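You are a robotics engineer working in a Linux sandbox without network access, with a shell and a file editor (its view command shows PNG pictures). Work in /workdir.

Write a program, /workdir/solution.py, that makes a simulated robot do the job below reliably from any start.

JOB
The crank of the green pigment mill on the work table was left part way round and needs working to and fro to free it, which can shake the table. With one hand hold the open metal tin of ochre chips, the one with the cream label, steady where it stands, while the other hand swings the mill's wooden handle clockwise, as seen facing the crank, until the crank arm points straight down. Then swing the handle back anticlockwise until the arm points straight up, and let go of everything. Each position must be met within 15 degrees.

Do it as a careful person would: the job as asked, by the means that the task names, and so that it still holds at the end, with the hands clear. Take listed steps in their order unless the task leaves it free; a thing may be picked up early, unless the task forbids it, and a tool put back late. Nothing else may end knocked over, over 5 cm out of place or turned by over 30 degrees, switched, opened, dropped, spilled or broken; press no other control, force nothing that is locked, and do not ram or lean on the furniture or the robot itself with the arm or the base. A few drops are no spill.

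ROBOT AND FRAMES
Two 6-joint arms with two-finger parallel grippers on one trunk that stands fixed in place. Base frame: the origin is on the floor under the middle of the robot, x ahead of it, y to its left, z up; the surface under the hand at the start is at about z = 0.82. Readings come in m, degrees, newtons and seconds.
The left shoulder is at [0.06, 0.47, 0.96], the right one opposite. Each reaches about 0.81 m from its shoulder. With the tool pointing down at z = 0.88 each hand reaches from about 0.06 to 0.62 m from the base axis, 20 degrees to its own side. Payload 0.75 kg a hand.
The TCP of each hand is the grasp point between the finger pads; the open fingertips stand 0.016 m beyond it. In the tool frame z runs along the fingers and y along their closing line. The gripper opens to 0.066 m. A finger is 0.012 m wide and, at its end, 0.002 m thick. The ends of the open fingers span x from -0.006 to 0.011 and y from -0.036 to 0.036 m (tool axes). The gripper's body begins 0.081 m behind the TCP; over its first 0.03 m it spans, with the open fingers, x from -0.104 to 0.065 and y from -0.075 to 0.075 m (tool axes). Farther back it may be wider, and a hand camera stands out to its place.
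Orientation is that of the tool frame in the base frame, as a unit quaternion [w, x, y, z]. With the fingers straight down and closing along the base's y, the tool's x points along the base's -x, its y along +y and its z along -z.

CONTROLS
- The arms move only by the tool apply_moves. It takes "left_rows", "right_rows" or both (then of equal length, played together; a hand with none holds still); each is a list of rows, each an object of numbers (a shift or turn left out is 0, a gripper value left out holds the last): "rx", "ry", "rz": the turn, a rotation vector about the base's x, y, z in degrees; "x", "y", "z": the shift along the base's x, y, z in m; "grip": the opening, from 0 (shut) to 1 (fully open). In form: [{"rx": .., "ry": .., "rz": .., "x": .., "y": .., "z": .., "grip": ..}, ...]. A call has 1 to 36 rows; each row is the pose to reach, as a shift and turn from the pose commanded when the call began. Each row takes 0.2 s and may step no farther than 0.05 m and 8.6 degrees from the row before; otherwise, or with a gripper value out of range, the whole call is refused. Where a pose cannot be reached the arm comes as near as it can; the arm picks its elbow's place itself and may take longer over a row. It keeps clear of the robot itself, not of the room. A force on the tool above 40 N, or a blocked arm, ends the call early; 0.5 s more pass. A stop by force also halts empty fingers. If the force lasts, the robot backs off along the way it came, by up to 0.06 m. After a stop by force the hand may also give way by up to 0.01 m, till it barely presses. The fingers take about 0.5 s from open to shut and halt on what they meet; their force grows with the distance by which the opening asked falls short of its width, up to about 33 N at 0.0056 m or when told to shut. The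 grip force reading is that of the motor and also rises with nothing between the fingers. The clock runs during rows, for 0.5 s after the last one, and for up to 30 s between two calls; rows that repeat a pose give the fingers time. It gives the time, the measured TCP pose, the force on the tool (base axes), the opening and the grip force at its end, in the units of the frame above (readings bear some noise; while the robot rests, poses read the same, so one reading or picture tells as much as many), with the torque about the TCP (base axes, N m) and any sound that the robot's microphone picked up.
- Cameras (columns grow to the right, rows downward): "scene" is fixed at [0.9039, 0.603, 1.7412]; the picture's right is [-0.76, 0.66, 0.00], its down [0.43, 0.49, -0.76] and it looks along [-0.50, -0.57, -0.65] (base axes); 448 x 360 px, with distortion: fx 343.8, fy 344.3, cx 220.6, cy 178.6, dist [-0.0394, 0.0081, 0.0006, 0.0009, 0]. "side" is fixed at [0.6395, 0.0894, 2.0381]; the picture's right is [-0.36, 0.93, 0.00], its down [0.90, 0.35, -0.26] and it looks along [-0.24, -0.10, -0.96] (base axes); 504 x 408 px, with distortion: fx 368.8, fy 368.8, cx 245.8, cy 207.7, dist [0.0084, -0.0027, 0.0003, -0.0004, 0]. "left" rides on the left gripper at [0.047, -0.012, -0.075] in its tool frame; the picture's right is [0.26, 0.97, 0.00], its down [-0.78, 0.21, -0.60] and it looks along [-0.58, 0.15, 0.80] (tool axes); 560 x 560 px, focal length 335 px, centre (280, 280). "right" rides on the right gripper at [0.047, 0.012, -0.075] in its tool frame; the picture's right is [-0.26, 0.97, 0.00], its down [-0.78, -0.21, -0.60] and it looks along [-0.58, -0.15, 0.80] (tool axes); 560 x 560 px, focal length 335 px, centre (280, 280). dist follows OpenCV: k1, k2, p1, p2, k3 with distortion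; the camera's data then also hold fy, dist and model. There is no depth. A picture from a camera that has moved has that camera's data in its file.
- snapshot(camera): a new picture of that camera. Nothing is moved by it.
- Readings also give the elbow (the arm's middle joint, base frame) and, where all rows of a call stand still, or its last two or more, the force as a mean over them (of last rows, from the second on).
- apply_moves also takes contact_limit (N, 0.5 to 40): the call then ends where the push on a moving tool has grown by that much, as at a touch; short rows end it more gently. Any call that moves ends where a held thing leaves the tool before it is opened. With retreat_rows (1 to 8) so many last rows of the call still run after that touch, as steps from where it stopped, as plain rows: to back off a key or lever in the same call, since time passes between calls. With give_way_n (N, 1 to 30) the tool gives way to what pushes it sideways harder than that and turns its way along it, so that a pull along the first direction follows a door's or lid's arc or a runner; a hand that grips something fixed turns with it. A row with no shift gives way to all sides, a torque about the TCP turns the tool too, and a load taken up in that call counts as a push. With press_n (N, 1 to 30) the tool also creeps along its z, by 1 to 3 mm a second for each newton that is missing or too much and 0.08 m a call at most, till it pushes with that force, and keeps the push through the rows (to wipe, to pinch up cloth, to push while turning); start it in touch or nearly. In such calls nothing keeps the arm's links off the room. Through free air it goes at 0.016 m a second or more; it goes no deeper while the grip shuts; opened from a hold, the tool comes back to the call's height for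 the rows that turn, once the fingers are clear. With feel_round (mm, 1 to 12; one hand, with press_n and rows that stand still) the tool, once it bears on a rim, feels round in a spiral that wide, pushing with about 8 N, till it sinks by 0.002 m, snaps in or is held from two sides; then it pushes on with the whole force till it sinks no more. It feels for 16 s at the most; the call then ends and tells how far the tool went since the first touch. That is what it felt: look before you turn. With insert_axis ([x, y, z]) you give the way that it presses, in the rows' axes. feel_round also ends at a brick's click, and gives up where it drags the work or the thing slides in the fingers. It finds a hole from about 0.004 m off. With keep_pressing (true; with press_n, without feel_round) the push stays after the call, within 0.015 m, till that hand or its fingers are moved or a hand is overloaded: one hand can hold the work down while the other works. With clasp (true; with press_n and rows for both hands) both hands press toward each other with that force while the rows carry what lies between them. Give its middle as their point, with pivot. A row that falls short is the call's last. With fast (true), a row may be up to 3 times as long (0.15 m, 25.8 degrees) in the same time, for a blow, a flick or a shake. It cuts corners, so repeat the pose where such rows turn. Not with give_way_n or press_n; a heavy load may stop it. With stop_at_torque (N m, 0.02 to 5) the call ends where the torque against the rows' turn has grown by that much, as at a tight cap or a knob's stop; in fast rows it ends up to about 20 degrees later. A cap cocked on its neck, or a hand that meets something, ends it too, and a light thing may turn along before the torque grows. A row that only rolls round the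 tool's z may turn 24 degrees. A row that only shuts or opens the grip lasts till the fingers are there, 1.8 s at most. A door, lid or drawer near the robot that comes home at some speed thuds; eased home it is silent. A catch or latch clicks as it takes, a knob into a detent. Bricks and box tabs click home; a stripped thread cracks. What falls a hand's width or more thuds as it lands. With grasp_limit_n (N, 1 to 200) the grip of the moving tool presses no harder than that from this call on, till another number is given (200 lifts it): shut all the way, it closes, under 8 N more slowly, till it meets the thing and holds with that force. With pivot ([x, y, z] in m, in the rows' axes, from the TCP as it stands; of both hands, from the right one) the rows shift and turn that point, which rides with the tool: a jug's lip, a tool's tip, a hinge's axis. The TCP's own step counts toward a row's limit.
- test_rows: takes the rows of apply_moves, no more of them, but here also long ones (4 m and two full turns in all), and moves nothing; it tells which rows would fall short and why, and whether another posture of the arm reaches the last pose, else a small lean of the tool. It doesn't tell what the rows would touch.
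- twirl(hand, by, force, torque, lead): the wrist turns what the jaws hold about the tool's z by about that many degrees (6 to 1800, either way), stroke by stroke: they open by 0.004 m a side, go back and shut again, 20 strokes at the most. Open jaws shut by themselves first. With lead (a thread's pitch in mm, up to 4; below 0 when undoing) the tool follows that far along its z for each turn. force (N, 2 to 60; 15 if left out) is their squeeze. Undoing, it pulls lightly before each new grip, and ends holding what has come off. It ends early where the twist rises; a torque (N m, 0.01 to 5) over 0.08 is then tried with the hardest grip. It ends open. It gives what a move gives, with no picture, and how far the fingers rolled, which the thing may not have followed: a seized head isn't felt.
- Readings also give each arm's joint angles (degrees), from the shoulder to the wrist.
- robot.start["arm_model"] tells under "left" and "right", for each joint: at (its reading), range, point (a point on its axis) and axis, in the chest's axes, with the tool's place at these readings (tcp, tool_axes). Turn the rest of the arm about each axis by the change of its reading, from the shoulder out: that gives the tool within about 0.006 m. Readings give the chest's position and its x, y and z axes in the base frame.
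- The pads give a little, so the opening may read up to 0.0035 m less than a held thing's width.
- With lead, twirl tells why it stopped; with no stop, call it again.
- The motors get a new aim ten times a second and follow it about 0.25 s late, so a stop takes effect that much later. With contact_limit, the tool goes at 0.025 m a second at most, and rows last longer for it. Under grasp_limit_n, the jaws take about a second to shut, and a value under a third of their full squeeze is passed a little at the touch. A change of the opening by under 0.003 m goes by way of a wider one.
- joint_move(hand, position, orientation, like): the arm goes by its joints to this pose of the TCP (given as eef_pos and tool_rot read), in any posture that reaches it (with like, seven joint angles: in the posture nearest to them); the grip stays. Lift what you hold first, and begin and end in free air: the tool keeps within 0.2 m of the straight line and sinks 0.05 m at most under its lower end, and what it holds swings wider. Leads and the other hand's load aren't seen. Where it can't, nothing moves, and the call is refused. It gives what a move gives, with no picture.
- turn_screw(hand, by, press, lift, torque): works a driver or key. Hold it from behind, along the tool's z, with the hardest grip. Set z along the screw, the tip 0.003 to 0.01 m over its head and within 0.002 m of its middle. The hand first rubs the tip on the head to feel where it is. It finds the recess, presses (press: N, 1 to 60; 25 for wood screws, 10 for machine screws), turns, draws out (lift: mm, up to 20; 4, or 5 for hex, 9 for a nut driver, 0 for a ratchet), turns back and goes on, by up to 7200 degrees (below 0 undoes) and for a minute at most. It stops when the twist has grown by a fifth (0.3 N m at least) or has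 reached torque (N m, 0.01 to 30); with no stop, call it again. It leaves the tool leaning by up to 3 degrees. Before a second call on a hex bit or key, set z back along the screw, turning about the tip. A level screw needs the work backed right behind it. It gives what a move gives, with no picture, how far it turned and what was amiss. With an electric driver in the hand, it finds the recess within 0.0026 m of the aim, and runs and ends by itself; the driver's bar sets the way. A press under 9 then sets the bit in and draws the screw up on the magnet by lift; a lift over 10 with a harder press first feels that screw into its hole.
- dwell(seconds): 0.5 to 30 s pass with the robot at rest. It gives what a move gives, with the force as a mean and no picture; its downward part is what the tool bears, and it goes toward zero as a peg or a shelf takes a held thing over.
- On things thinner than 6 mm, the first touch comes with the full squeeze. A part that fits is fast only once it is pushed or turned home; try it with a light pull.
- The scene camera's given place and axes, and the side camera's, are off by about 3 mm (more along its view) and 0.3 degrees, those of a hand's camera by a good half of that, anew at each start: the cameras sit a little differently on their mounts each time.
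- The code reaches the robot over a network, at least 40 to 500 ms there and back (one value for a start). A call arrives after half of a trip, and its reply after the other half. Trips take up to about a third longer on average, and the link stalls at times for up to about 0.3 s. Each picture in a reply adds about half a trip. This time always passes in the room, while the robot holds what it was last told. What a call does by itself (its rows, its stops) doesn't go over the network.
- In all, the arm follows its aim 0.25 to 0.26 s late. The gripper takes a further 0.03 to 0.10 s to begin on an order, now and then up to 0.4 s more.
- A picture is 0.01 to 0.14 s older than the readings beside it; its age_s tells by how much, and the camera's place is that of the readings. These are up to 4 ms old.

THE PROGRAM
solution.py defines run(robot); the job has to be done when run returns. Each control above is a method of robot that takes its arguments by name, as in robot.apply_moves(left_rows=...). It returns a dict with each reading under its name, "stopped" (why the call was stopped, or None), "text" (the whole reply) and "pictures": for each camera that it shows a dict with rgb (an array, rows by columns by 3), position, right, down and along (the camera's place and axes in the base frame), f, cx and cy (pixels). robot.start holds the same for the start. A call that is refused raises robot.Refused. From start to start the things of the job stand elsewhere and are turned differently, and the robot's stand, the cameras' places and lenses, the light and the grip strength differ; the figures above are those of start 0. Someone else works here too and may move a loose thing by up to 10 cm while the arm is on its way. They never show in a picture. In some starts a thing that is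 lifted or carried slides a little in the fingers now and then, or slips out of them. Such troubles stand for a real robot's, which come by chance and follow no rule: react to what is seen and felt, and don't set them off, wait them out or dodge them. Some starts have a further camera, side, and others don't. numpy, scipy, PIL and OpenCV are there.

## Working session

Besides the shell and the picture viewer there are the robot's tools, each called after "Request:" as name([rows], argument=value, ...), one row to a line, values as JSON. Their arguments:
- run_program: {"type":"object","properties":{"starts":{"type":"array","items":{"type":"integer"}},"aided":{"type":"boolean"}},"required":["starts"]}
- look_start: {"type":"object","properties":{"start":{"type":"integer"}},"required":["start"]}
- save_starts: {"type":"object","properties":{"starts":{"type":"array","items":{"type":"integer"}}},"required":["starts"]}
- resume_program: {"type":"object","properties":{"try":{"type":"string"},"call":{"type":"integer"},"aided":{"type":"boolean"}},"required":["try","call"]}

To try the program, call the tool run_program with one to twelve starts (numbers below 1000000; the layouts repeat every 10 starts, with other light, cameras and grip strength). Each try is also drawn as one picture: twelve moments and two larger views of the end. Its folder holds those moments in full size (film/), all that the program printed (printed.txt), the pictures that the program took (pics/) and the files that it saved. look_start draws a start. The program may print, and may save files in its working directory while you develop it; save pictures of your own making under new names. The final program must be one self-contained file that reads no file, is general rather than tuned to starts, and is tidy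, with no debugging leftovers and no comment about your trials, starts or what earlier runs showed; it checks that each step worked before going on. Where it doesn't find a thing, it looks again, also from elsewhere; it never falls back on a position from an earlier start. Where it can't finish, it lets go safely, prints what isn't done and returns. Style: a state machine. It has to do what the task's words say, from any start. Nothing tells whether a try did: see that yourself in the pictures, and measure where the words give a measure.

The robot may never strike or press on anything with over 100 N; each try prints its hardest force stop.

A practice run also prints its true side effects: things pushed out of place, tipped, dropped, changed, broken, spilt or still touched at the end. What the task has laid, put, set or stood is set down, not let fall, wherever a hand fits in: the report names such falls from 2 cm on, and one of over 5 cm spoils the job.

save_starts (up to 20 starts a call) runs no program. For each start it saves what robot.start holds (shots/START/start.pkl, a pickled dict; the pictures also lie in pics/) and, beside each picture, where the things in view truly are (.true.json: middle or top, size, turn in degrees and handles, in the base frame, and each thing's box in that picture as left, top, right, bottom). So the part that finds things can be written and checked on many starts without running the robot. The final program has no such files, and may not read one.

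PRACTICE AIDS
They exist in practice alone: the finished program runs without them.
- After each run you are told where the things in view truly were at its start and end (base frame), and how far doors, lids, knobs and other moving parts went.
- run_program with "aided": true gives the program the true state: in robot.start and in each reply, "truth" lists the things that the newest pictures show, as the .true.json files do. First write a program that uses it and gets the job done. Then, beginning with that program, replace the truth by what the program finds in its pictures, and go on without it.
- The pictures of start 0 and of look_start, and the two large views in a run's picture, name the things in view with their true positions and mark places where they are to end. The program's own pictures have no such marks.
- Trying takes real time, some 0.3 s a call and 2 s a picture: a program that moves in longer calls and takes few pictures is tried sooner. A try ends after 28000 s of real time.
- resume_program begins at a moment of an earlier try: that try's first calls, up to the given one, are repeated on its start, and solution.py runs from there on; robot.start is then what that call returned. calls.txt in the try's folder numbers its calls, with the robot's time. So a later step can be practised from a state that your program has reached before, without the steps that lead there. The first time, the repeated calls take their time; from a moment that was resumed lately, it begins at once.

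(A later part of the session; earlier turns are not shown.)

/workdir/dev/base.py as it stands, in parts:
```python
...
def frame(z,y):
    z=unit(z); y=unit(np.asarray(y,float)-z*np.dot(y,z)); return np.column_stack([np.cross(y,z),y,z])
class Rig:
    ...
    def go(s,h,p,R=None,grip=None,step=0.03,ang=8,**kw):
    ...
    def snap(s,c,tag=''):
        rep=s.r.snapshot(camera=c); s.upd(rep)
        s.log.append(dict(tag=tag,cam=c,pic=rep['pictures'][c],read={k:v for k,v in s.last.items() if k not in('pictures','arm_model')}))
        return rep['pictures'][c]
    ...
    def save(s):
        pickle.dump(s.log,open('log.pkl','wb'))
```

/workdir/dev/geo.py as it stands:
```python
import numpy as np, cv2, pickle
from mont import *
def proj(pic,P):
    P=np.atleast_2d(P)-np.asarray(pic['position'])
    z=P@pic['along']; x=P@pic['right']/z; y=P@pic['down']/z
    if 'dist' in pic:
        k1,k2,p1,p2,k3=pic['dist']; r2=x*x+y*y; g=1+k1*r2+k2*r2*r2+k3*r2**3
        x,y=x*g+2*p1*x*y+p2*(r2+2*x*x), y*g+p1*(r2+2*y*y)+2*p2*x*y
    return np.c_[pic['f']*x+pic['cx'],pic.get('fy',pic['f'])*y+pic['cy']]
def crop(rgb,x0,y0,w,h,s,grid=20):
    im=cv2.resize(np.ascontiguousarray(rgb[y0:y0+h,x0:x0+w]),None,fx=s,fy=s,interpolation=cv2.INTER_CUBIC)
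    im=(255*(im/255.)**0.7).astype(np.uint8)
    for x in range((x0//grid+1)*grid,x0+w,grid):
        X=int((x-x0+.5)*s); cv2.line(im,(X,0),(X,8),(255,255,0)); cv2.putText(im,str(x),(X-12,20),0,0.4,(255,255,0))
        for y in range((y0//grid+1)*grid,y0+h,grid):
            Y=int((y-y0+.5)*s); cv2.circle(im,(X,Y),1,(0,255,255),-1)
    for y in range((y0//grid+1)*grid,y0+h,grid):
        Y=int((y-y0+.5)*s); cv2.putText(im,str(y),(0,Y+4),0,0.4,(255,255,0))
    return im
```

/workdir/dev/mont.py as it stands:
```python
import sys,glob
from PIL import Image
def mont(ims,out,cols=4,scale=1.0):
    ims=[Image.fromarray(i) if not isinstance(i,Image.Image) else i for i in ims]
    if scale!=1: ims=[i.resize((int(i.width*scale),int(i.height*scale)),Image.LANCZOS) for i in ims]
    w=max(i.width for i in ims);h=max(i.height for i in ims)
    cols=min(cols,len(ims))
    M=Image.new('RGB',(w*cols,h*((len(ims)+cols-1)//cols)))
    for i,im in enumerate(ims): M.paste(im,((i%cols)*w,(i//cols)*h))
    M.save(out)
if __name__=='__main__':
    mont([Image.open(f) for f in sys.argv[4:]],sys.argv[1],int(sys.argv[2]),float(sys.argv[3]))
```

Request:
run_program(starts=[9,4], aided=true)

```text
start 9: the program ran to its end; ended at 42 s after 32 calls; force stops 2, the hardest at 40 N; side effects: none; picture: runs/006_start9/film.png
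truly, at the start (base frame, m): ochre tin middle [0.368, 0.271, 0.862], turned -91.0 degrees; mill crank middle [0.776, -0.25, 1.032], turned to 45.0 degrees (shut 0.0, open 360.0)
truly, at the end (base frame, m): ochre tin middle [0.368, 0.271, 0.862], turned -91.0 degrees; mill crank middle [0.776, -0.252, 1.031], turned to 46.8 degrees (shut 0.0, open 360.0); pestle middle [0.61, -0.276, 0.839], turned -78.0 degrees; mortar middle [0.65, -0.096, 0.865], turned -90.0 degrees; teaspoon middle [0.66, 0.039, 0.827], turned 2.0 degrees; teaspoon middle [0.88, 0.044, 0.827], turned -6.0 degrees; kitchen scale tare button middle [0.576, 0.134, 0.839], slid to -0.0 (shut 0.0, open 0.002); jar lid middle [1.0, -0.016, 0.865], turned -50.0 degrees
truly, parts that move: mill crank turns from 0 (shut) to 360 (open) degrees: 45 at the start, 45 to 114.4 on the way, 46.8 at the end; kitchen scale tare button slides from 0 (shut) to 2 (open) mm: -0 at the start, -0 to -0 on the way, -0 at the end
 11.3 p [0.6672, -0.2602, 1.0513] F [3.8, 2.6, 5.0] M [0.14, 0.3, 0.23] op 0.066 0.1 q [33.1, 49.0, 0.0, 69.6, -127.2, 77.5, 1.5] None
fit [ 0.825 -0.171  1.009 -3.814 -2.029  3.997 50.191] 0.52
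fit [ 0.826 -0.176  1.009 -2.553 -2.302  7.748 52.131] 0.42
fit [ 0.826 -0.189  1.001 -1.609 -6.295 15.105 42.648] 0.26
at right t 16.6 p [0.7534, -0.2467, 1.0539] F [13.7, 7.4, 3.0] M [0.07, 0.16, 0.06] op 0.066 0.0 q [29.4, 67.2, 0.0, 30.2, -120.8, 57.9, -5.2] None
shut right t 18.7 p [0.7538, -0.2483, 1.0531] F [-16.0, -10.2, 3.2] M [-0.14, 0.09, 0.43] op 0.0201 33.4 q [29.2, 67.4, 0.0, 30.2, -120.8, 57.9, -4.9] None
[ 0.8338726  -0.18452081  1.0094462 ] [-0.0800726  -0.00468978  0.07714561]
97 right t 21.7 p [0.7556, -0.2704, 1.0029] F [1.6, -7.8, 0.5] M [-0.17, 0.07, -0.23] op 0.0198 32.9 q [29.7, 70.9, 0.0, 22.4, -97.7, 60.2, 8.4] None
   true 92.2 read 90.9 0.0861
142 right t 23.7 p [0.7544, -0.2719, 0.989] F [4.6, -8.9, 0.2] M [-0.31, -0.02, -0.57] op 0.0191 33.3 q [29.9, 71.4, 0.0, 20.8, -91.5, 60.8, 12.8] None
   true 101.8 read 99.7 0.0897
187 right t 25.5 p [0.7539, -0.271, 0.981] F [9.1, -8.4, 0.3] M [-0.26, -0.05, -0.27] op 0.0191 32.8 q [30.0, 71.3, 0.0, 20.8, -88.7, 60.8, 15.7] None
   true 107.1 read 104.7 0.091
142 right t 28.3 p [0.7522, -0.2706, 0.9732] F [-32.8, -17.6, 0.4] M [-0.42, -0.03, 0.24] op 0.0185 32.8 q [30.0, 69.8, 0.0, 25.6, -90.9, 60.4, 17.0] stopped in row 2 (right hand): the force on the tool passed its limit at 40 N (the readings are from after the stop); the commanded pose is now the measured one
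   true 112.2 read 109.4 0.0934
97 right t 30.9 p [0.7518, -0.2713, 0.9722] F [-31.3, -19.1, 1.8] M [-0.37, -0.14, 0.3] op 0.0175 32.9 q [29.7, 68.1, 0.0, 31.9, -98.4, 59.8, 16.1] stopped in row 4 (right hand): the force on the tool passed its limit at 40 N (the readings are from after the stop); the commanded pose is now the measured one
   true 114.4 read 109.8 0.0944
52 right t 34.0 p [0.7541, -0.2692, 1.0026] F [10.6, 11.4, -9.0] M [0.42, 0.07, -0.17] op 0.0172 33.1 q [27.3, 65.6, 0.0, 42.7, -126.4, 60.2, -1.4] None
   true 97.9 read 91.1 0.085
7 right t 37.2 p [0.7608, -0.2354, 1.0684] F [5.4, -2.4, -1.8] M [-0.11, 0.0, -0.26] op 0.0168 32.7 q [23.9, 59.4, 0.0, 47.9, -153.8, 51.4, -25.3] None
   true 47.8 read 37.3 0.0779
open right t 39.2 p [0.7553, -0.212, 1.0609] F [4.7, 0.3, -1.7] M [0.07, -0.3, -0.22] op 0.0657 0.9 q [25.4, 59.4, 0.0, 48.6, -154.7, 49.9, -24.3] None
fit [ 0.825 -0.181  1.005 -1.848 -4.675 11.795  4.519] 0.37

start 4: the program ran to its end; ended at 38 s after 32 calls; force stops 0; side effects: none; picture: runs/006_start4/film.png
truly, at the start (base frame, m): ochre tin middle [0.285, 0.183, 0.862], turned 98.0 degrees; mill crank middle [0.726, -0.4, 1.032], turned to 45.0 degrees (shut 0.0, open 360.0); pestle middle [0.507, -0.38, 0.839], turned -78.0 degrees; mortar middle [0.547, -0.2, 0.865], turned -90.0 degrees; pigment jar middle [0.56, 0.463, 0.843], turned 85.0 degrees; pigment jar middle [0.551, 0.548, 0.843], turned -35.0 degrees; pigment jar middle [0.594, 0.51, 0.843], turned -70.0 degrees
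truly, at the end (base frame, m): ochre tin middle [0.285, 0.183, 0.862], turned 98.0 degrees; mill crank middle [0.726, -0.36, 1.049], turned to 0.0 degrees (shut 0.0, open 360.0); pestle middle [0.507, -0.38, 0.839], turned -78.0 degrees; mortar middle [0.547, -0.2, 0.865], turned -90.0 degrees; teaspoon middle [0.557, -0.065, 0.827], turned 2.0 degrees; jar lid middle [0.897, -0.12, 0.865], turned -50.0 degrees; teaspoon middle [0.777, -0.06, 0.827], turned -6.0 degrees; pigment jar middle [0.56, 0.463, 0.843], turned 85.0 degrees; pigment jar middle [0.551, 0.548, 0.843], turned -35.0 degrees; empty jar middle [0.897, -0.12, 0.843], turned -50.0 degrees; pigment jar middle [0.594, 0.51, 0.843], turned -70.0 degrees
truly, parts that move: mill crank turns from 0 (shut) to 360 (open) degrees: 45 at the start, 0 to 182 on the way, 0 at the end
fit [ 0.78  -0.362  0.981 -1.817  1.9    0.484 45.671] 0.7
pre right t 9.8 p [0.6171, -0.4152, 1.0408] F [4.2, 2.0, 5.9] M [0.19, 0.38, 0.14] op 0.066 0.1 q [19.5, 30.8, 0.0, 105.3, -136.8, 78.4, 21.9] None
fit [ 0.79  -0.369  0.997 -2.105 -0.494 -2.287 46.046] 0.62
fit [ 0.79  -0.369  0.996 -1.904 -0.702 -2.244 45.4  ] 0.63
fit [ 0.786 -0.367  0.996 -3.182 -0.929 -5.68  48.85 ] 0.39
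at right t 13.8 p [0.7075, -0.4216, 1.0512] F [-16.2, -4.9, 2.6] M [-0.09, -0.31, -0.16] op 0.066 0.0 q [16.1, 44.8, 0.0, 77.0, -135.0, 70.4, 13.6] None
shut right t 15.2 p [0.7076, -0.4217, 1.0513] F [-0.9, -0.9, 1.4] M [0.1, 0.01, -0.06] op 0.022 33.0 q [16.1, 44.8, 0.0, 76.9, -134.9, 70.4, 13.6] None
[ 0.78714564 -0.36378669  0.9965637 ] [-0.07954564 -0.00169079  0.07966904]
90 right t 17.9 p [0.7074, -0.4459, 0.9742] F [5.7, 0.2, -0.8] M [-0.18, -0.2, -0.3] op 0.0205 33.0 q [16.7, 44.0, 0.0, 75.4, -105.2, 57.9, 32.8] None
   true 105.5 read 104.0 0.0851
135 right t 20.6 p [0.7074, -0.4162, 0.9251] F [27.4, 6.1, 0.4] M [-0.45, -0.05, -0.4] op 0.02 32.9 q [15.4, 40.5, 0.0, 75.0, -75.2, 38.5, 44.8] None
   true 145.1 read 142.5 0.0886
180 right t 23.2 p [0.7067, -0.3631, 0.9032] F [25.2, 6.7, -0.3] M [-0.3, 0.41, -0.06] op 0.0194 32.7 q [11.6, 38.2, 0.0, 76.9, -25.2, 16.8, 33.5] None
   true 181.9 read -180.8 0.0934
135 right t 26.3 p [0.7059, -0.4261, 0.9313] F [-1.1, -7.4, -0.4] M [0.15, -0.05, 0.07] op 0.0194 32.7 q [14.3, 39.0, 0.0, 76.0, -74.0, 37.4, 45.3] None
   true 136.3 read 135.1 0.0902
90 right t 29.0 p [0.7057, -0.4511, 0.9906] F [-21.7, -8.4, 2.3] M [0.51, 0.25, 0.34] op 0.0194 32.8 q [16.4, 42.1, 0.0, 75.2, -103.2, 57.6, 32.8] None
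   true 92.1 read 92.7 0.0875
45 right t 31.7 p [0.7058, -0.4272, 1.0532] F [-3.2, -0.9, 2.7] M [0.28, 0.47, 0.09] op 0.0194 32.6 q [15.9, 44.3, 0.0, 77.0, -133.7, 70.7, 13.7] None
   true 46.4 read 47.0 0.085
0 right t 34.3 p [0.7069, -0.3654, 1.0813] F [0.1, 2.3, 0.0] M [0.17, -0.3, -0.4] op 0.0194 33.2 q [13.2, 45.3, 0.0, 79.2, -166.3, 74.0, -9.2] None
   true 0.1 read -0.1 0.0848
open right t 35.8 p [0.7082, -0.365, 1.079] F [-0.7, 1.4, 3.3] M [0.06, -0.01, -0.06] op 0.066 0.0 q [13.0, 45.3, 0.0, 79.3, -166.9, 73.3, -9.0] None
fit [ 0.789 -0.369  1.    -1.519 -1.947 -2.367  1.124] 0.67
```

```bash
cd /workdir/dev; python3 -c "
import pickle,cv2;from mont import *
from geo import proj
import numpy as np
ims=[]
for s in (9,4):
  L=pickle.load(open(f'../runs/006_start{s}/log.pkl','rb'))
  ims+=[L[i]['pic']['rgb'] for i in (1,2,3,7,-1)]
  for l in L[8:9]:
    c=proj(l['pic'],np.array(l['read']['right_eef_pos'])-[.05,0,0])[0].astype(int); im=np.pad(l['pic']['rgb'],((80,80),(80,80),(0,0)))[c[1]:c[1]+160,c[0]:c[0]+160]
    ims.append(cv2.resize(im,(560,560),interpolation=cv2.INTER_CUBIC))
mont(ims,'../pics/a.png',6,0.6)
"
```

```text
(no output)
```

View /workdir/pics/a.png

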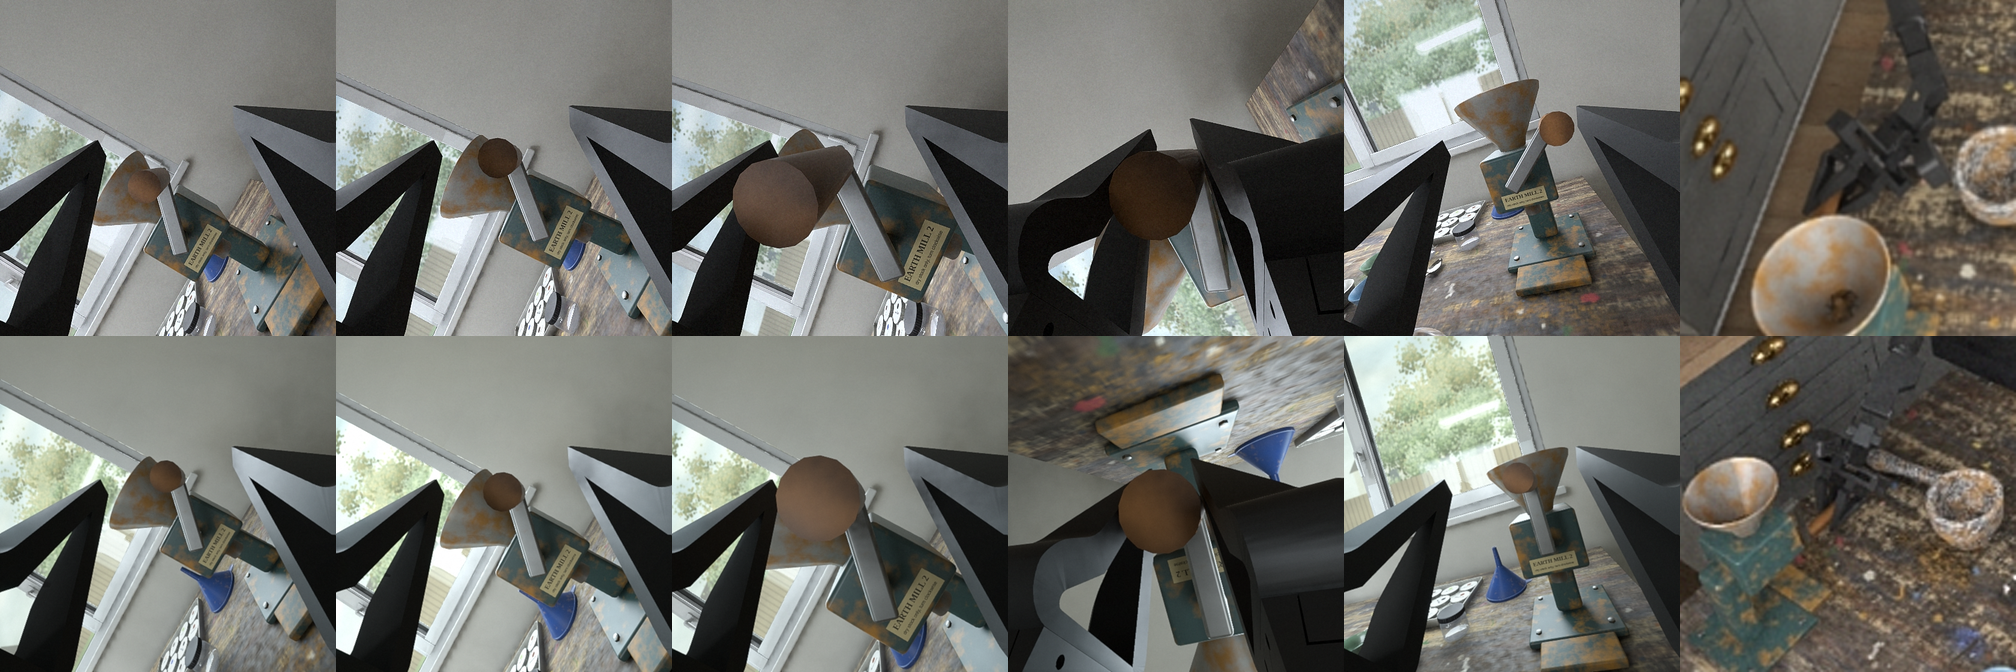

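```bash
cd /workdir/dev; cat > p1_vision.py <<'E'
"""Hold the ochre tin with the left hand while the right hand works the mill's crank.

The arms' readings are several degrees off the truth, so each hand finds its thing
with its own camera, by fitting the thing's outline to the edges in the picture, and
moves by what it sees. Crank angles count clockwise from straight up, as seen facing
the crank. Lengths are in metres and angles in degrees.
"""
import itertools
from collections import Counter, namedtuple

import cv2
import numpy as np
from scipy.spatial.transform import Rotation

TABLE_Z = 0.82
X, Y, Z = np.eye(3)

TIN_RADIUS = 0.036
TIN_WALL = 0.0018
TIN_HEIGHT = 0.085

# The mill's frame: origin where the shaft leaves the body, x into the mill, z up.
PIVOT_HEIGHT = 0.172
CRANK_RADIUS = 0.078
HANDLE_RADIUS = 0.0113
HANDLE_ROOT = -0.0377
HANDLE_END = -0.1168


# --------------------------------------------------------------------------- geometry

def turn(vector):
    """Rotation matrix of a rotation vector."""
    return cv2.Rodrigues(np.radians(np.asarray(vector, float)))[0]


def turn_vector(matrix):
    return Rotation.from_matrix(matrix).as_rotvec(degrees=True)


def wrap(angle):
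    return (angle + 180) % 360 - 180


def box(xs, ys, zs):
    return np.array(list(itertools.product(xs, ys, zs)), float)


def bevelled_box(xs, ys, zs, bevel):
    low, high = np.array([xs, ys, zs]).T
    return np.vstack([box(*np.c_[low + bevel * cut, high - bevel * cut]) for cut in 1 - np.eye(3)])


def circle(centre, radius, u, v):
    angles = np.linspace(0, 2 * np.pi, 48, endpoint=False)[:, None]
    return np.asarray(centre) + radius * (np.cos(angles) * u + np.sin(angles) * v)


# A shape is a list of convex parts, each given by its corners, the foremost first.
HANDLE_CAP = circle([HANDLE_END, 0, CRANK_RADIUS], HANDLE_RADIUS, Y, Z)
CRANK_PARTS = [
    HANDLE_CAP,
    np.vstack([HANDLE_CAP, HANDLE_CAP + (HANDLE_ROOT - HANDLE_END) * X]),
    bevelled_box([HANDLE_ROOT, -0.0311], [-0.0085, 0.0085], [-0.0071, 0.0872], 0.001),
]
FIXED_PARTS = [
    box([0], [-0.0302, 0.0302], [-0.0418, -0.0213]),
    np.vstack([circle([0.0495, 0, 0.0323], 0.0168, X, Y), circle([0.0495, 0, 0.1106], 0.0655, X, Y)]),
    bevelled_box([0, 0.1043], [-0.0444, 0.0444], [-0.0467, 0.0323], 0.003),
    bevelled_box([0.071, 0.1124], [-0.0218, 0.0218], [-0.142, 0], 0.003),
]
CAP, HANDLE, ARM, NAME_PLATE, HOPPER, BODY, POST = range(7)

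TIN_RIM = circle([0, 0, 0], TIN_RADIUS, X, Y)
TIN_PARTS = [
    circle([0, 0, 0], TIN_RADIUS - TIN_WALL, X, Y),
    np.vstack([TIN_RIM, TIN_RIM - TIN_HEIGHT * Z]),
]

# One finger in the tool frame, with the gripper shut.
FINGER = np.vstack([
    box([-0.007, 0.008], [-0.002, 0.004], [0.018]),
    box([-0.018, 0.022], [-0.002, 0.03], [-0.045]),
    box([-0.022, 0.0], [-0.002, 0.04], [-0.08]),
])


def place(parts, pose):
    """Parts at a pose: position, then rotation vector."""
    rotation = turn(pose[3:6])
    return [pose[:3] + part @ rotation.T for part in parts]


def tin_shape(pose):
    """The tin with the middle of its rim at the pose."""
    return place(TIN_PARTS, pose)


def bare_mill_shape(pose):
    return place(FIXED_PARTS, pose)


def mill_shape(pose):
    """The whole mill; the pose's seventh number is the crank angle."""
    crank = turn(pose[6] * X)
    return place([part @ crank.T for part in CRANK_PARTS] + FIXED_PARTS, pose)


# ----------------------------------------------------------------------------- vision

Fit = namedtuple("Fit", "score pose support")

CHANNEL_WEIGHTS = np.float32([1, 2, 2])
EDGE_CONTRAST = 6.0


class View:
    """A picture of a hand camera, placed where the hand's readings put it."""

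    def __init__(self, picture, position, rotation, opening):
        self.origin = np.asarray(picture["position"], float)
        self.axes = np.column_stack([picture["right"], picture["down"], picture["along"]])
        self.focal = picture["f"]
        self.centre = np.array([picture["cx"], picture["cy"]]) - 0.5
        lab = cv2.cvtColor(np.asarray(picture["rgb"], np.float32) / 255, cv2.COLOR_RGB2Lab)
        self.lab = cv2.GaussianBlur(lab, (0, 0), 0.7)

        self.fingers = np.zeros(lab.shape[:2], np.uint8)
        for side in (-1, 1):
            corners = (FINGER + opening / 2 * Y) * [1, side, 1]
            self.fill(self.fingers, position + corners @ rotation.T, 1)

        # Edge directions as doubled angles, so that the two sides of an edge agree.
        gx = cv2.Sobel(self.lab * CHANNEL_WEIGHTS, -1, 1, 0, scale=0.25)
        gy = cv2.Sobel(self.lab * CHANNEL_WEIGHTS, -1, 0, 1, scale=0.25)
        xx, xy, yy = (gx * gx).sum(2), (gx * gy).sum(2), (gy * gy).sum(2)
        scale = (1 - self.fingers) / (xx + yy + EDGE_CONTRAST ** 2)
        self.edges = cv2.GaussianBlur(np.dstack([(xx - yy) * scale, 2 * xy * scale]), (0, 0), 2.0)

    def project(self, points):
        local = (points - self.origin) @ self.axes
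        return self.focal * local[..., :2] / np.maximum(local[..., 2:], 0.005) + self.centre

    def ray(self, pixel):
        direction = self.axes @ np.r_[(pixel - self.centre) / self.focal, 1]
        return direction / np.linalg.norm(direction)

    def fill(self, mask, corners, value):
        cv2.fillConvexPoly(mask, cv2.convexHull(self.project(corners).round().astype(np.int32)), value)

    def colours(self, parts):
        """The Lab values of the pixels that each part covers."""
        owner = np.zeros_like(self.fingers)
        for number in range(len(parts), 0, -1):
            self.fill(owner, parts[number - 1], number)
        owner[self.fingers > 0] = 0
        return [self.lab[owner == number + 1] for number in range(len(parts))]


def sample(image, pixels, border=cv2.BORDER_REPLICATE):
    return cv2.remap(image, pixels.astype(np.float32), None, cv2.INTER_LINEAR, borderMode=border, borderValue=1)


class Outline:
    """Points along what a view shows of the silhouettes of a shape's parts."""

    def __init__(self, view, parts):
        self.view = view
        hidden = view.fingers.copy()
        rows, offset = [], 0
        for number, corners in enumerate(parts):
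            pixels = view.project(corners)
            first = cv2.convexHull(pixels.astype(np.float32), returnPoints=False)[:, 0]
            second = np.roll(first, -1)
            sides = pixels[second] - pixels[first]
            lengths = np.linalg.norm(sides, axis=1) + 1e-9
            ends = np.cumsum(lengths)
            at = np.linspace(0, ends[-1], int(np.clip(ends[-1] / 3, 16, 90)), endpoint=False)
            side = np.searchsorted(ends, at, side="right")
            share = 1 - (ends[side] - at) / lengths[side]
            points = pixels[first[side]] + sides[side] * share[:, None]
            normals = sides[side, ::-1] * [1, -1] / lengths[side, None]
            seen = sample(hidden, points[None], cv2.BORDER_CONSTANT)[0] == 0
            rows.append(np.c_[first[side] + offset, second[side] + offset,
                              np.full(len(at), number), share, normals, points][seen])
            polygon = pixels[first].round().astype(np.int32)
            cv2.fillConvexPoly(hidden, polygon, 1)
            cv2.polylines(hidden, [polygon], True, 1, 3)
            offset += len(corners)
        rows = np.vstack(rows)
        self.first, self.second, self.part = rows[:, :3].astype(int).T
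        self.share, self.normals, self.points = rows[:, 3:4], rows[:, 4:6], rows[:, 6:8]

    def __len__(self):
        return len(self.points)

    def outward_shift(self, parts):
        """How far each point goes along its normal if the parts move there."""
        pixels = self.view.project(np.vstack(parts))
        moved = pixels[self.first] * (1 - self.share) + pixels[self.second] * self.share
        return ((moved - self.points) * self.normals).sum(1)

    def agreement(self, span):
        """Summed agreement with the picture's edges, for each shift of up to span pixels."""
        edges = cv2.copyMakeBorder(self.view.edges, *[span + 1] * 4, cv2.BORDER_CONSTANT)
        size = 2 * span + 1
        total = np.zeros((size, size), np.float32)
        for (u, v), (nx, ny) in zip(self.points.round().astype(int) + 1, self.normals.tolist()):
            patch = edges[v:v + size, u:u + size]
            total += patch[..., 0] * (nx * nx - ny * ny) + patch[..., 1] * (2 * nx * ny)
        return total


def slide(view, shape, pose, span):
    """Swing a pose about the camera to where its outline meets most edges."""
    outline = Outline(view, shape(pose))
    if len(outline) < 20:
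        return Fit(0.0, pose, None)
    _, best, _, at = cv2.minMaxLoc(outline.agreement(span))
    middle = outline.points.mean(0)
    swing = np.degrees(np.cross(view.ray(middle), view.ray(middle + at - span)))
    position = view.origin + turn(swing) @ (pose[:3] - view.origin)
    return Fit(best / (len(outline) + 40), np.r_[position, pose[3:]], None)


def refine(view, shape, pose, prior, spread, reaches=(8, 6, 4, 3, 2, 2)):
    """Draw a shape's outline onto the nearest edges; support is each part's share of edge."""
    for reach in reaches:
        parts = shape(pose)
        outline = Outline(view, parts)
        if len(outline) < 20:
            return Fit(0.0, pose, np.zeros(len(parts)))
        slopes = np.column_stack([100 * outline.outward_shift(shape(pose + nudge))
                                  for nudge in np.diag(spread) / 100])
        offsets = np.arange(-reach - 1.5, reach + 1.6, 0.5)
        profiles = sample(view.lab, outline.points[:, None] + outline.normals[:, None] * offsets[:, None])
        contrast = (((profiles[:, 4:] - profiles[:, :-4]) * CHANNEL_WEIGHTS) ** 2).sum(2)
        inner, offsets = contrast[:, 1:-1], offsets[3:-3]
        peaks = (inner >= contrast[:, :-2]) & (inner >= contrast[:, 2:])
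        strength = peaks * inner / (inner + EDGE_CONTRAST ** 2)
        step = np.zeros(len(pose))
        for width in np.geomspace(reach, max(1, reach / 4), 5):
            pull = strength * np.exp(-0.5 * ((offsets - (slopes @ step)[:, None]) / width) ** 2)
            total = pull.sum(1) + 1e-9
            weighted = slopes.T * total / (total + 0.3) / (4 * width)
            step = np.linalg.solve(weighted @ slopes + np.eye(len(pose)),
                                   weighted @ (pull @ offsets / total) - (pose - prior) / spread)
        pose = pose + step * spread
    hits = pull.max(1)
    counts = np.bincount(outline.part, minlength=len(parts))
    return Fit(hits.sum() / (len(hits) + 10), pose, np.bincount(outline.part, hits, len(parts)) / (counts + 1))


def best_of(fits, count=1):
    return sorted(fits, key=lambda fit: -fit.score)[:count]


MILL_SPREAD = np.array([0.03, 0.03, 0.03, 6, 6, 6, 20])
MILL_TILTS = np.vstack([np.zeros(3), 4 * np.eye(3), -4 * np.eye(3)])


def tilted(pose):
    return [np.r_[pose[:3], pose[3:6] + tilt, pose[6:]] for tilt in MILL_TILTS]


def is_mill(view, fit):
    """A green body with a cream plate and a wooden handle, all with their edges in place."""
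    if fit.score < 0.55 or fit.support[[CAP, ARM]].min() < 0.4:
        return False
    colours = view.colours(mill_shape(fit.pose))
    if min(len(colours[part]) for part in (CAP, NAME_PLATE, BODY)) < 30:
        return False
    cap, plate, body = (np.median(colours[part], axis=0) for part in (CAP, NAME_PLATE, BODY))
    return cap[1] > body[1] + 5 and plate[2] > body[2] + 5


def polish_mill(view, poses):
    fit, = best_of(refine(view, mill_shape, pose, pose, MILL_SPREAD) for pose in poses)
    again = [refine(view, mill_shape, pose, fit.pose, MILL_SPREAD) for pose in tilted(fit.pose)]
    return best_of([fit] + again)[0]


def search_mill(view, pivots):
    """Find the mill near any of the pivots, with its crank at any angle."""
    guesses = [np.r_[pivot, roll, 0, 0] for pivot in pivots for roll in (-4, 0, 4)]
    slid = best_of((slide(view, bare_mill_shape, guess, 50) for guess in guesses), 8)
    bare, = best_of(refine(view, bare_mill_shape, fit.pose, fit.pose, MILL_SPREAD[:6]) for fit in slid)
    cranks = [slide(view, lambda pose: mill_shape(pose)[:NAME_PLATE], np.r_[bare.pose, angle], 6)
              for angle in range(0, 360, 5)]
    return polish_mill(view, [np.r_[bare.pose, fit.pose[6]] for fit in best_of(cranks, 6)])


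def track_mill(view, pose):
    """Find the mill again after a short move."""
    return polish_mill(view, [pose, slide(view, mill_shape, pose, 30).pose])
E
cat > data.py <<'E'
import pickle,glob,json,numpy as np,cv2
from scipy.spatial.transform import Rotation
from mont import mont
def mkview(S,l):
    r=l['read'];h=l['cam'];q=r[h+'_tool_rot']
    v=S.View(l['pic'],np.array(r[h+'_eef_pos']),Rotation.from_quat([*q[1:],q[0]]).as_matrix(),r[h+'_opening']); v.rgb=l['pic']['rgb']; v.hand=np.array(r[h+'_eef_pos']); return v
def shots(cam):
    for f in sorted(glob.glob('../shots/*/start.pkl')):
        d=pickle.load(open(f,'rb')); d['truth']=json.load(open(f.replace('start.pkl',f'pics/000_{cam}.true.json')))['things']
        yield f.split('/')[2],dict(cam=cam,pic=d['pictures'][cam],read=d,tag='start')
def logs(pat,cam):
    for f in sorted(glob.glob(f'../runs/{pat}/log.pkl')):
        for i,l in enumerate(pickle.load(open(f,'rb'))):
            if l['cam']==cam: yield f.split('/')[2]+':%d'%i,l
def truth(l,n): return [t for t in l['read']['truth'] if t['name']==n][0]
def draw(S,v,parts,txt=''):
    im=np.ascontiguousarray(v.rgb).copy()
    if parts is not None:
        for u in S.Outline(v,parts).points: cv2.circle(im,tuple(np.round(u).astype(int)),1,(255,0,255),-1)
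    cv2.putText(im,txt,(5,550),0,.7,(255,255,0),2); return im
E
cat > t3.py <<'E'
import p1_vision as S,time,itertools
from data import *
bad=[]
for name,l in itertools.chain(logs('00[246]*','right'),shots('right')):
    if l['read']['right_opening']<0.06: continue
    v=mkview(S,l); m=truth(l,'mill crank'); piv=np.array(m['pivot']); t=time.time()
    if piv[0]-v.hand[0]>0.28: P=S.box(np.arange(.66,.96,.05),v.hand[1]+np.array([-.1,0,.1]),[.992])
    else: P=piv+np.array([[-.012,0,0],[.012,0,0]])+[0.005,0.01,-0.01]
    f=S.search_mill(v,P); x=f.pose; ok=S.is_mill(v,f)
    e=(piv+S.turn(x[3:6]).T@(v.hand-x[:3])-v.hand)*1000; da=S.wrap(x[6]-m['now'])
    if not ok or abs(da)>2 or f.score<.66 or name[:3]=='006':
        print(name,ok,'%.2f'%f.score,f.support.round(1),e.round(),x[3:6].round(1),'%.1f'%da,'%.1fs'%(time.time()-t))
        if not ok or abs(da)>2: bad.append(draw(S,v,S.mill_shape(x),name))
if bad: mont(bad[:12],'../pics/a.png',4,.8)
E
python3 t3.py
```

```text
002_start0:2 False 0.72 [0.  0.8 0.7 0.9 0.7 0.7 0.5] [-8. -3. -4.] [ 0.6 -0.9 -1.7] 0.1 0.4s
004_start4:0 False 0.71 [0.4 0.8 0.8 0.8 0.8 0.6 0.5] [-3.  7.  1.] [-1.8  1.3  0.3] -0.1 0.8s
004_start9:0 True 0.68 [0.8 0.3 0.6 0.7 0.7 0.6 0.8] [-18. -14. -22.] [-4.7 -0.1 -0.7] 5.7 0.6s
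006_start4:0 True 0.71 [0.8 0.8 0.7 0.9 0.7 0.7 0.4] [-2. -0.  2.] [-1.8  2.   0.4] 0.9 0.4s
006_start4:1 True 0.66 [0.7 0.7 0.4 0.9 0.8 0.8 0.1] [-5.  1. -4.] [-1.9 -0.8 -2.1] 0.3 0.4s
006_start4:2 True 0.67 [0.7 0.8 0.4 0.9 0.7 0.8 0.2] [-4.  2. -4.] [-1.8 -0.7 -2.2] 0.2 0.4s
006_start4:3 False 0.54 [0.  0.  0.3 0.9 0.3 0.7 0.1] [-4.  2. -2.] [-1.5 -0.8 -2.3] -179.6 0.4s
006_start4:14 True 0.71 [0.6 0.5 0.5 0.9 0.7 0.8 0.8] [-4.  0. -2.] [-1.5 -2.  -2.4] 1.1 0.4s
006_start9:0 False 0.53 [0.3 0.3 0.7 0.6 0.6 0.6 0.7] [-10. -24.  11.] [-5.6 -2.2 -2.5] 1.2 0.4s
006_start9:1 True 0.70 [0.6 0.7 0.6 0.9 0.8 0.8 0.4] [  5. -33. -14.] [-3.5 -2.8  3.3] 0.9 0.4s
006_start9:2 True 0.73 [0.8 0.8 0.5 0.9 0.7 0.8 0.3] [  6. -31. -13.] [-3.7 -3.2  2.9] 0.5 0.4s
006_start9:3 False 0.57 [0.  0.  0.3 0.9 0.4 0.7 0.2] [  6. -30. -12.] [-3.6 -2.9  1.7] -158.3 0.4s
006_start9:14 True 0.71 [0.9 0.7 0.6 0.9 0.7 0.8 0.3] [ 10. -34.  -7.] [-3.  -2.8  4.4] 0.2 0.4s
```

View /workdir/pics/a.png

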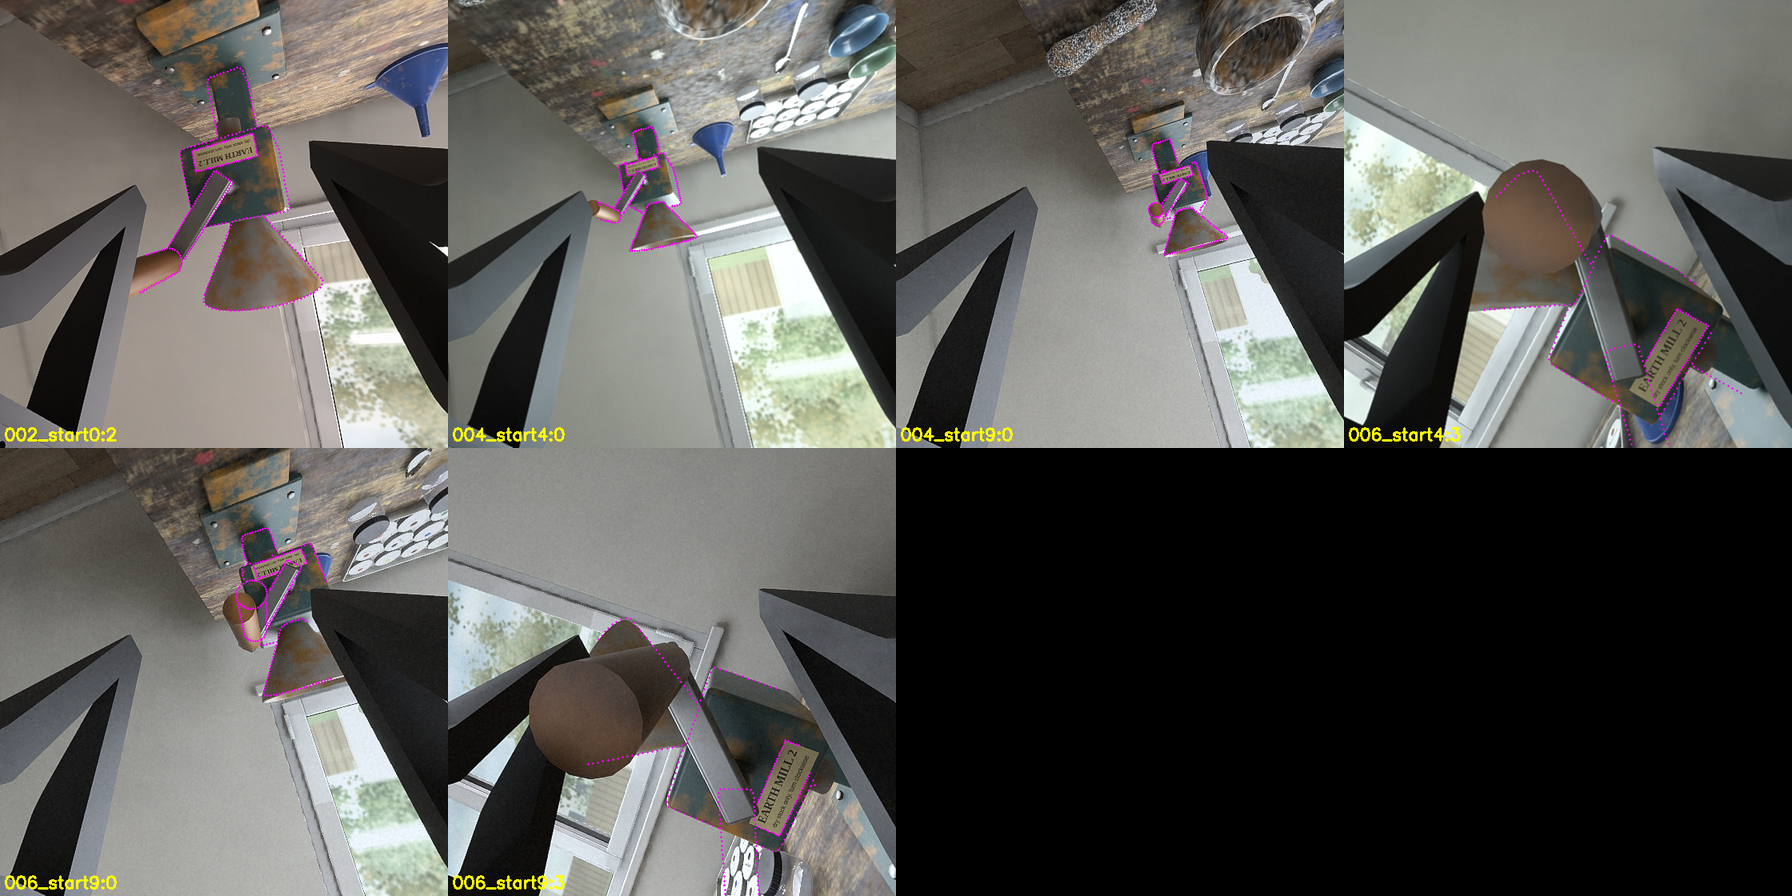

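```bash
cd /workdir; cat > dev/ex5.py <<'E'
def run(robot):
    g=Rig(robot)
    m=g.truth('mill crank'); piv=np.array(m['pivot'])
    def pitch(a): a=np.radians(a); return frame([np.cos(a),0,-np.sin(a)],[0,1,0])
    G=lambda a: turn([a-180,0,0])@pitch(27)
    g.go('right',piv+[-0.3,-0.02,0.12],pitch(45)); g.snap('right')
    for a in (180,135,90,45,0):
        g.go('right',piv+[-0.21,-0.02,0.04],G(a),ang=6); g.snap('right','c%d'%a)
    for a in (0,45,90,135,180,135,90,45,0):
        g.go('right',piv+turn([a,0,0])@[-0.19,0,0.078]+[0,0,0.04],G(a),ang=6); g.snap('right','r%d'%a)
    g.save()
E
cat dev/base.py dev/vis.py dev/ex5.py > solution.py
```

```text
(no output)
```

Request:
run_program(starts=[9,1,14,23,0], aided=true)

```text
start 9: the program ran to its end; ended at 44 s after 30 calls; force stops 0; side effects: none; picture: runs/007_start9/film.png
truly, at the start (base frame, m): ochre tin middle [0.368, 0.271, 0.862], turned -91.0 degrees; mill crank middle [0.776, -0.25, 1.032], turned to 45.0 degrees (shut 0.0, open 360.0)
truly, at the end (base frame, m): ochre tin middle [0.368, 0.271, 0.862], turned -91.0 degrees; mill crank middle [0.776, -0.25, 1.032], turned to 45.0 degrees (shut 0.0, open 360.0); pestle middle [0.61, -0.276, 0.839], turned -78.0 degrees; mortar middle [0.65, -0.096, 0.865], turned -90.0 degrees; teaspoon middle [0.66, 0.039, 0.827], turned 2.0 degrees
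truly, parts that move: mill crank turns from 0 (shut) to 360 (open) degrees: 45 at the start, 45 to 45 on the way, 45 at the end; kitchen scale tare button slides from 0 (shut) to 2 (open) mm: -0 at the start, -0 to -0 on the way, -0 at the end

start 1: the program ran to its end; ended at 40 s after 30 calls; force stops 0; side effects: none; picture: runs/007_start1/film.png
truly, at the start (base frame, m): ochre tin middle [0.442, 0.419, 0.862], turned -6.0 degrees; mill crank middle [0.726, -0.3, 1.032], turned to 45.0 degrees (shut 0.0, open 360.0); pigment jar middle [0.56, 0.563, 0.843], turned 85.0 degrees; pestle middle [0.56, -0.138, 0.839], turned -78.0 degrees
truly, at the end (base frame, m): ochre tin middle [0.442, 0.419, 0.862], turned -6.0 degrees; mill crank middle [0.726, -0.3, 1.032], turned to 45.0 degrees (shut 0.0, open 360.0); pestle middle [0.56, -0.138, 0.839], turned -78.0 degrees; mortar middle [0.6, 0.042, 0.865], turned -90.0 degrees; pigment jar middle [0.56, 0.563, 0.843], turned 85.0 degrees
truly, parts that move: mill crank turns from 0 (shut) to 360 (open) degrees: 45 at the start, 45 to 45 on the way, 45 at the end

start 14: the program ran to its end; ended at 35 s after 30 calls; force stops 0; side effects: none; picture: runs/007_start14/film.png
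truly, at the start (base frame, m): ochre tin middle [0.285, 0.183, 0.862], turned 98.0 degrees; mill crank middle [0.726, -0.4, 1.032], turned to 45.0 degrees (shut 0.0, open 360.0); pestle middle [0.507, -0.38, 0.839], turned -78.0 degrees; mortar middle [0.547, -0.2, 0.865], turned -90.0 degrees; pigment jar middle [0.56, 0.463, 0.843], turned 85.0 degrees; pigment jar middle [0.551, 0.548, 0.843], turned -35.0 degrees
truly, at the end (base frame, m): ochre tin middle [0.285, 0.183, 0.862], turned 98.0 degrees; mill crank middle [0.726, -0.4, 1.032], turned to 45.0 degrees (shut 0.0, open 360.0); pestle middle [0.507, -0.38, 0.839], turned -78.0 degrees; mortar middle [0.547, -0.2, 0.865], turned -90.0 degrees; teaspoon middle [0.557, -0.065, 0.827], turned 2.0 degrees; pigment jar middle [0.56, 0.463, 0.843], turned 85.0 degrees; pigment jar middle [0.551, 0.548, 0.843], turned -35.0 degrees
truly, parts that move: mill crank turns from 0 (shut) to 360 (open) degrees: 45 at the start, 45 to 45 on the way, 45 at the end; kitchen scale tare button slides from 0 (shut) to 2 (open) mm: -0 at the start, -0 to -0 on the way, -0 at the end; paper drawer slides from 0 (shut) to 360 (open) mm: 0 at the start, 0 to 0 on the way, 0 at the end

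start 23: the program ran to its end; ended at 35 s after 30 calls; force stops 0; side effects: none; picture: runs/007_start23/film.png
truly, at the start (base frame, m): ochre tin middle [0.342, 0.292, 0.862], turned 70.0 degrees; mill crank middle [0.726, -0.2, 1.032], turned to 45.0 degrees (shut 0.0, open 360.0); kitchen scale tare button middle [0.526, 0.324, 0.839], slid to -0.0 (shut 0.0, open 0.002)
truly, at the end (base frame, m): ochre tin middle [0.342, 0.292, 0.862], turned 70.0 degrees; mill crank middle [0.726, -0.2, 1.032], turned to 45.0 degrees (shut 0.0, open 360.0); pestle middle [0.56, -0.086, 0.839], turned -78.0 degrees; mortar middle [0.6, 0.094, 0.865], turned -90.0 degrees; kitchen scale tare button middle [0.526, 0.324, 0.839], slid to -0.0 (shut 0.0, open 0.002)
truly, parts that move: mill crank turns from 0 (shut) to 360 (open) degrees: 45 at the start, 45 to 45 on the way, 45 at the end; kitchen scale tare button slides from 0 (shut) to 2 (open) mm: -0 at the start, -0 to -0 on the way, -0 at the end

start 0: the program ran to its end; ended at 32 s after 30 calls; force stops 0; side effects: none; picture: runs/007_start0/film.png
truly, at the start (base frame, m): ochre tin middle [0.343, 0.271, 0.862], turned 39.0 degrees; mill crank middle [0.726, -0.3, 1.032], turned to 45.0 degrees (shut 0.0, open 360.0); pigment jar middle [0.56, 0.563, 0.843], turned 85.0 degrees; pestle middle [0.56, -0.154, 0.839], turned -78.0 degrees
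truly, at the end (base frame, m): ochre tin middle [0.343, 0.271, 0.862], turned 39.0 degrees; mill crank middle [0.726, -0.3, 1.032], turned to 45.0 degrees (shut 0.0, open 360.0); pestle middle [0.56, -0.154, 0.839], turned -78.0 degrees; mortar middle [0.6, 0.026, 0.865], turned -90.0 degrees; pigment jar middle [0.56, 0.563, 0.843], turned 85.0 degrees
truly, parts that move: mill crank turns from 0 (shut) to 360 (open) degrees: 45 at the start, 45 to 45 on the way, 45 at the end
```

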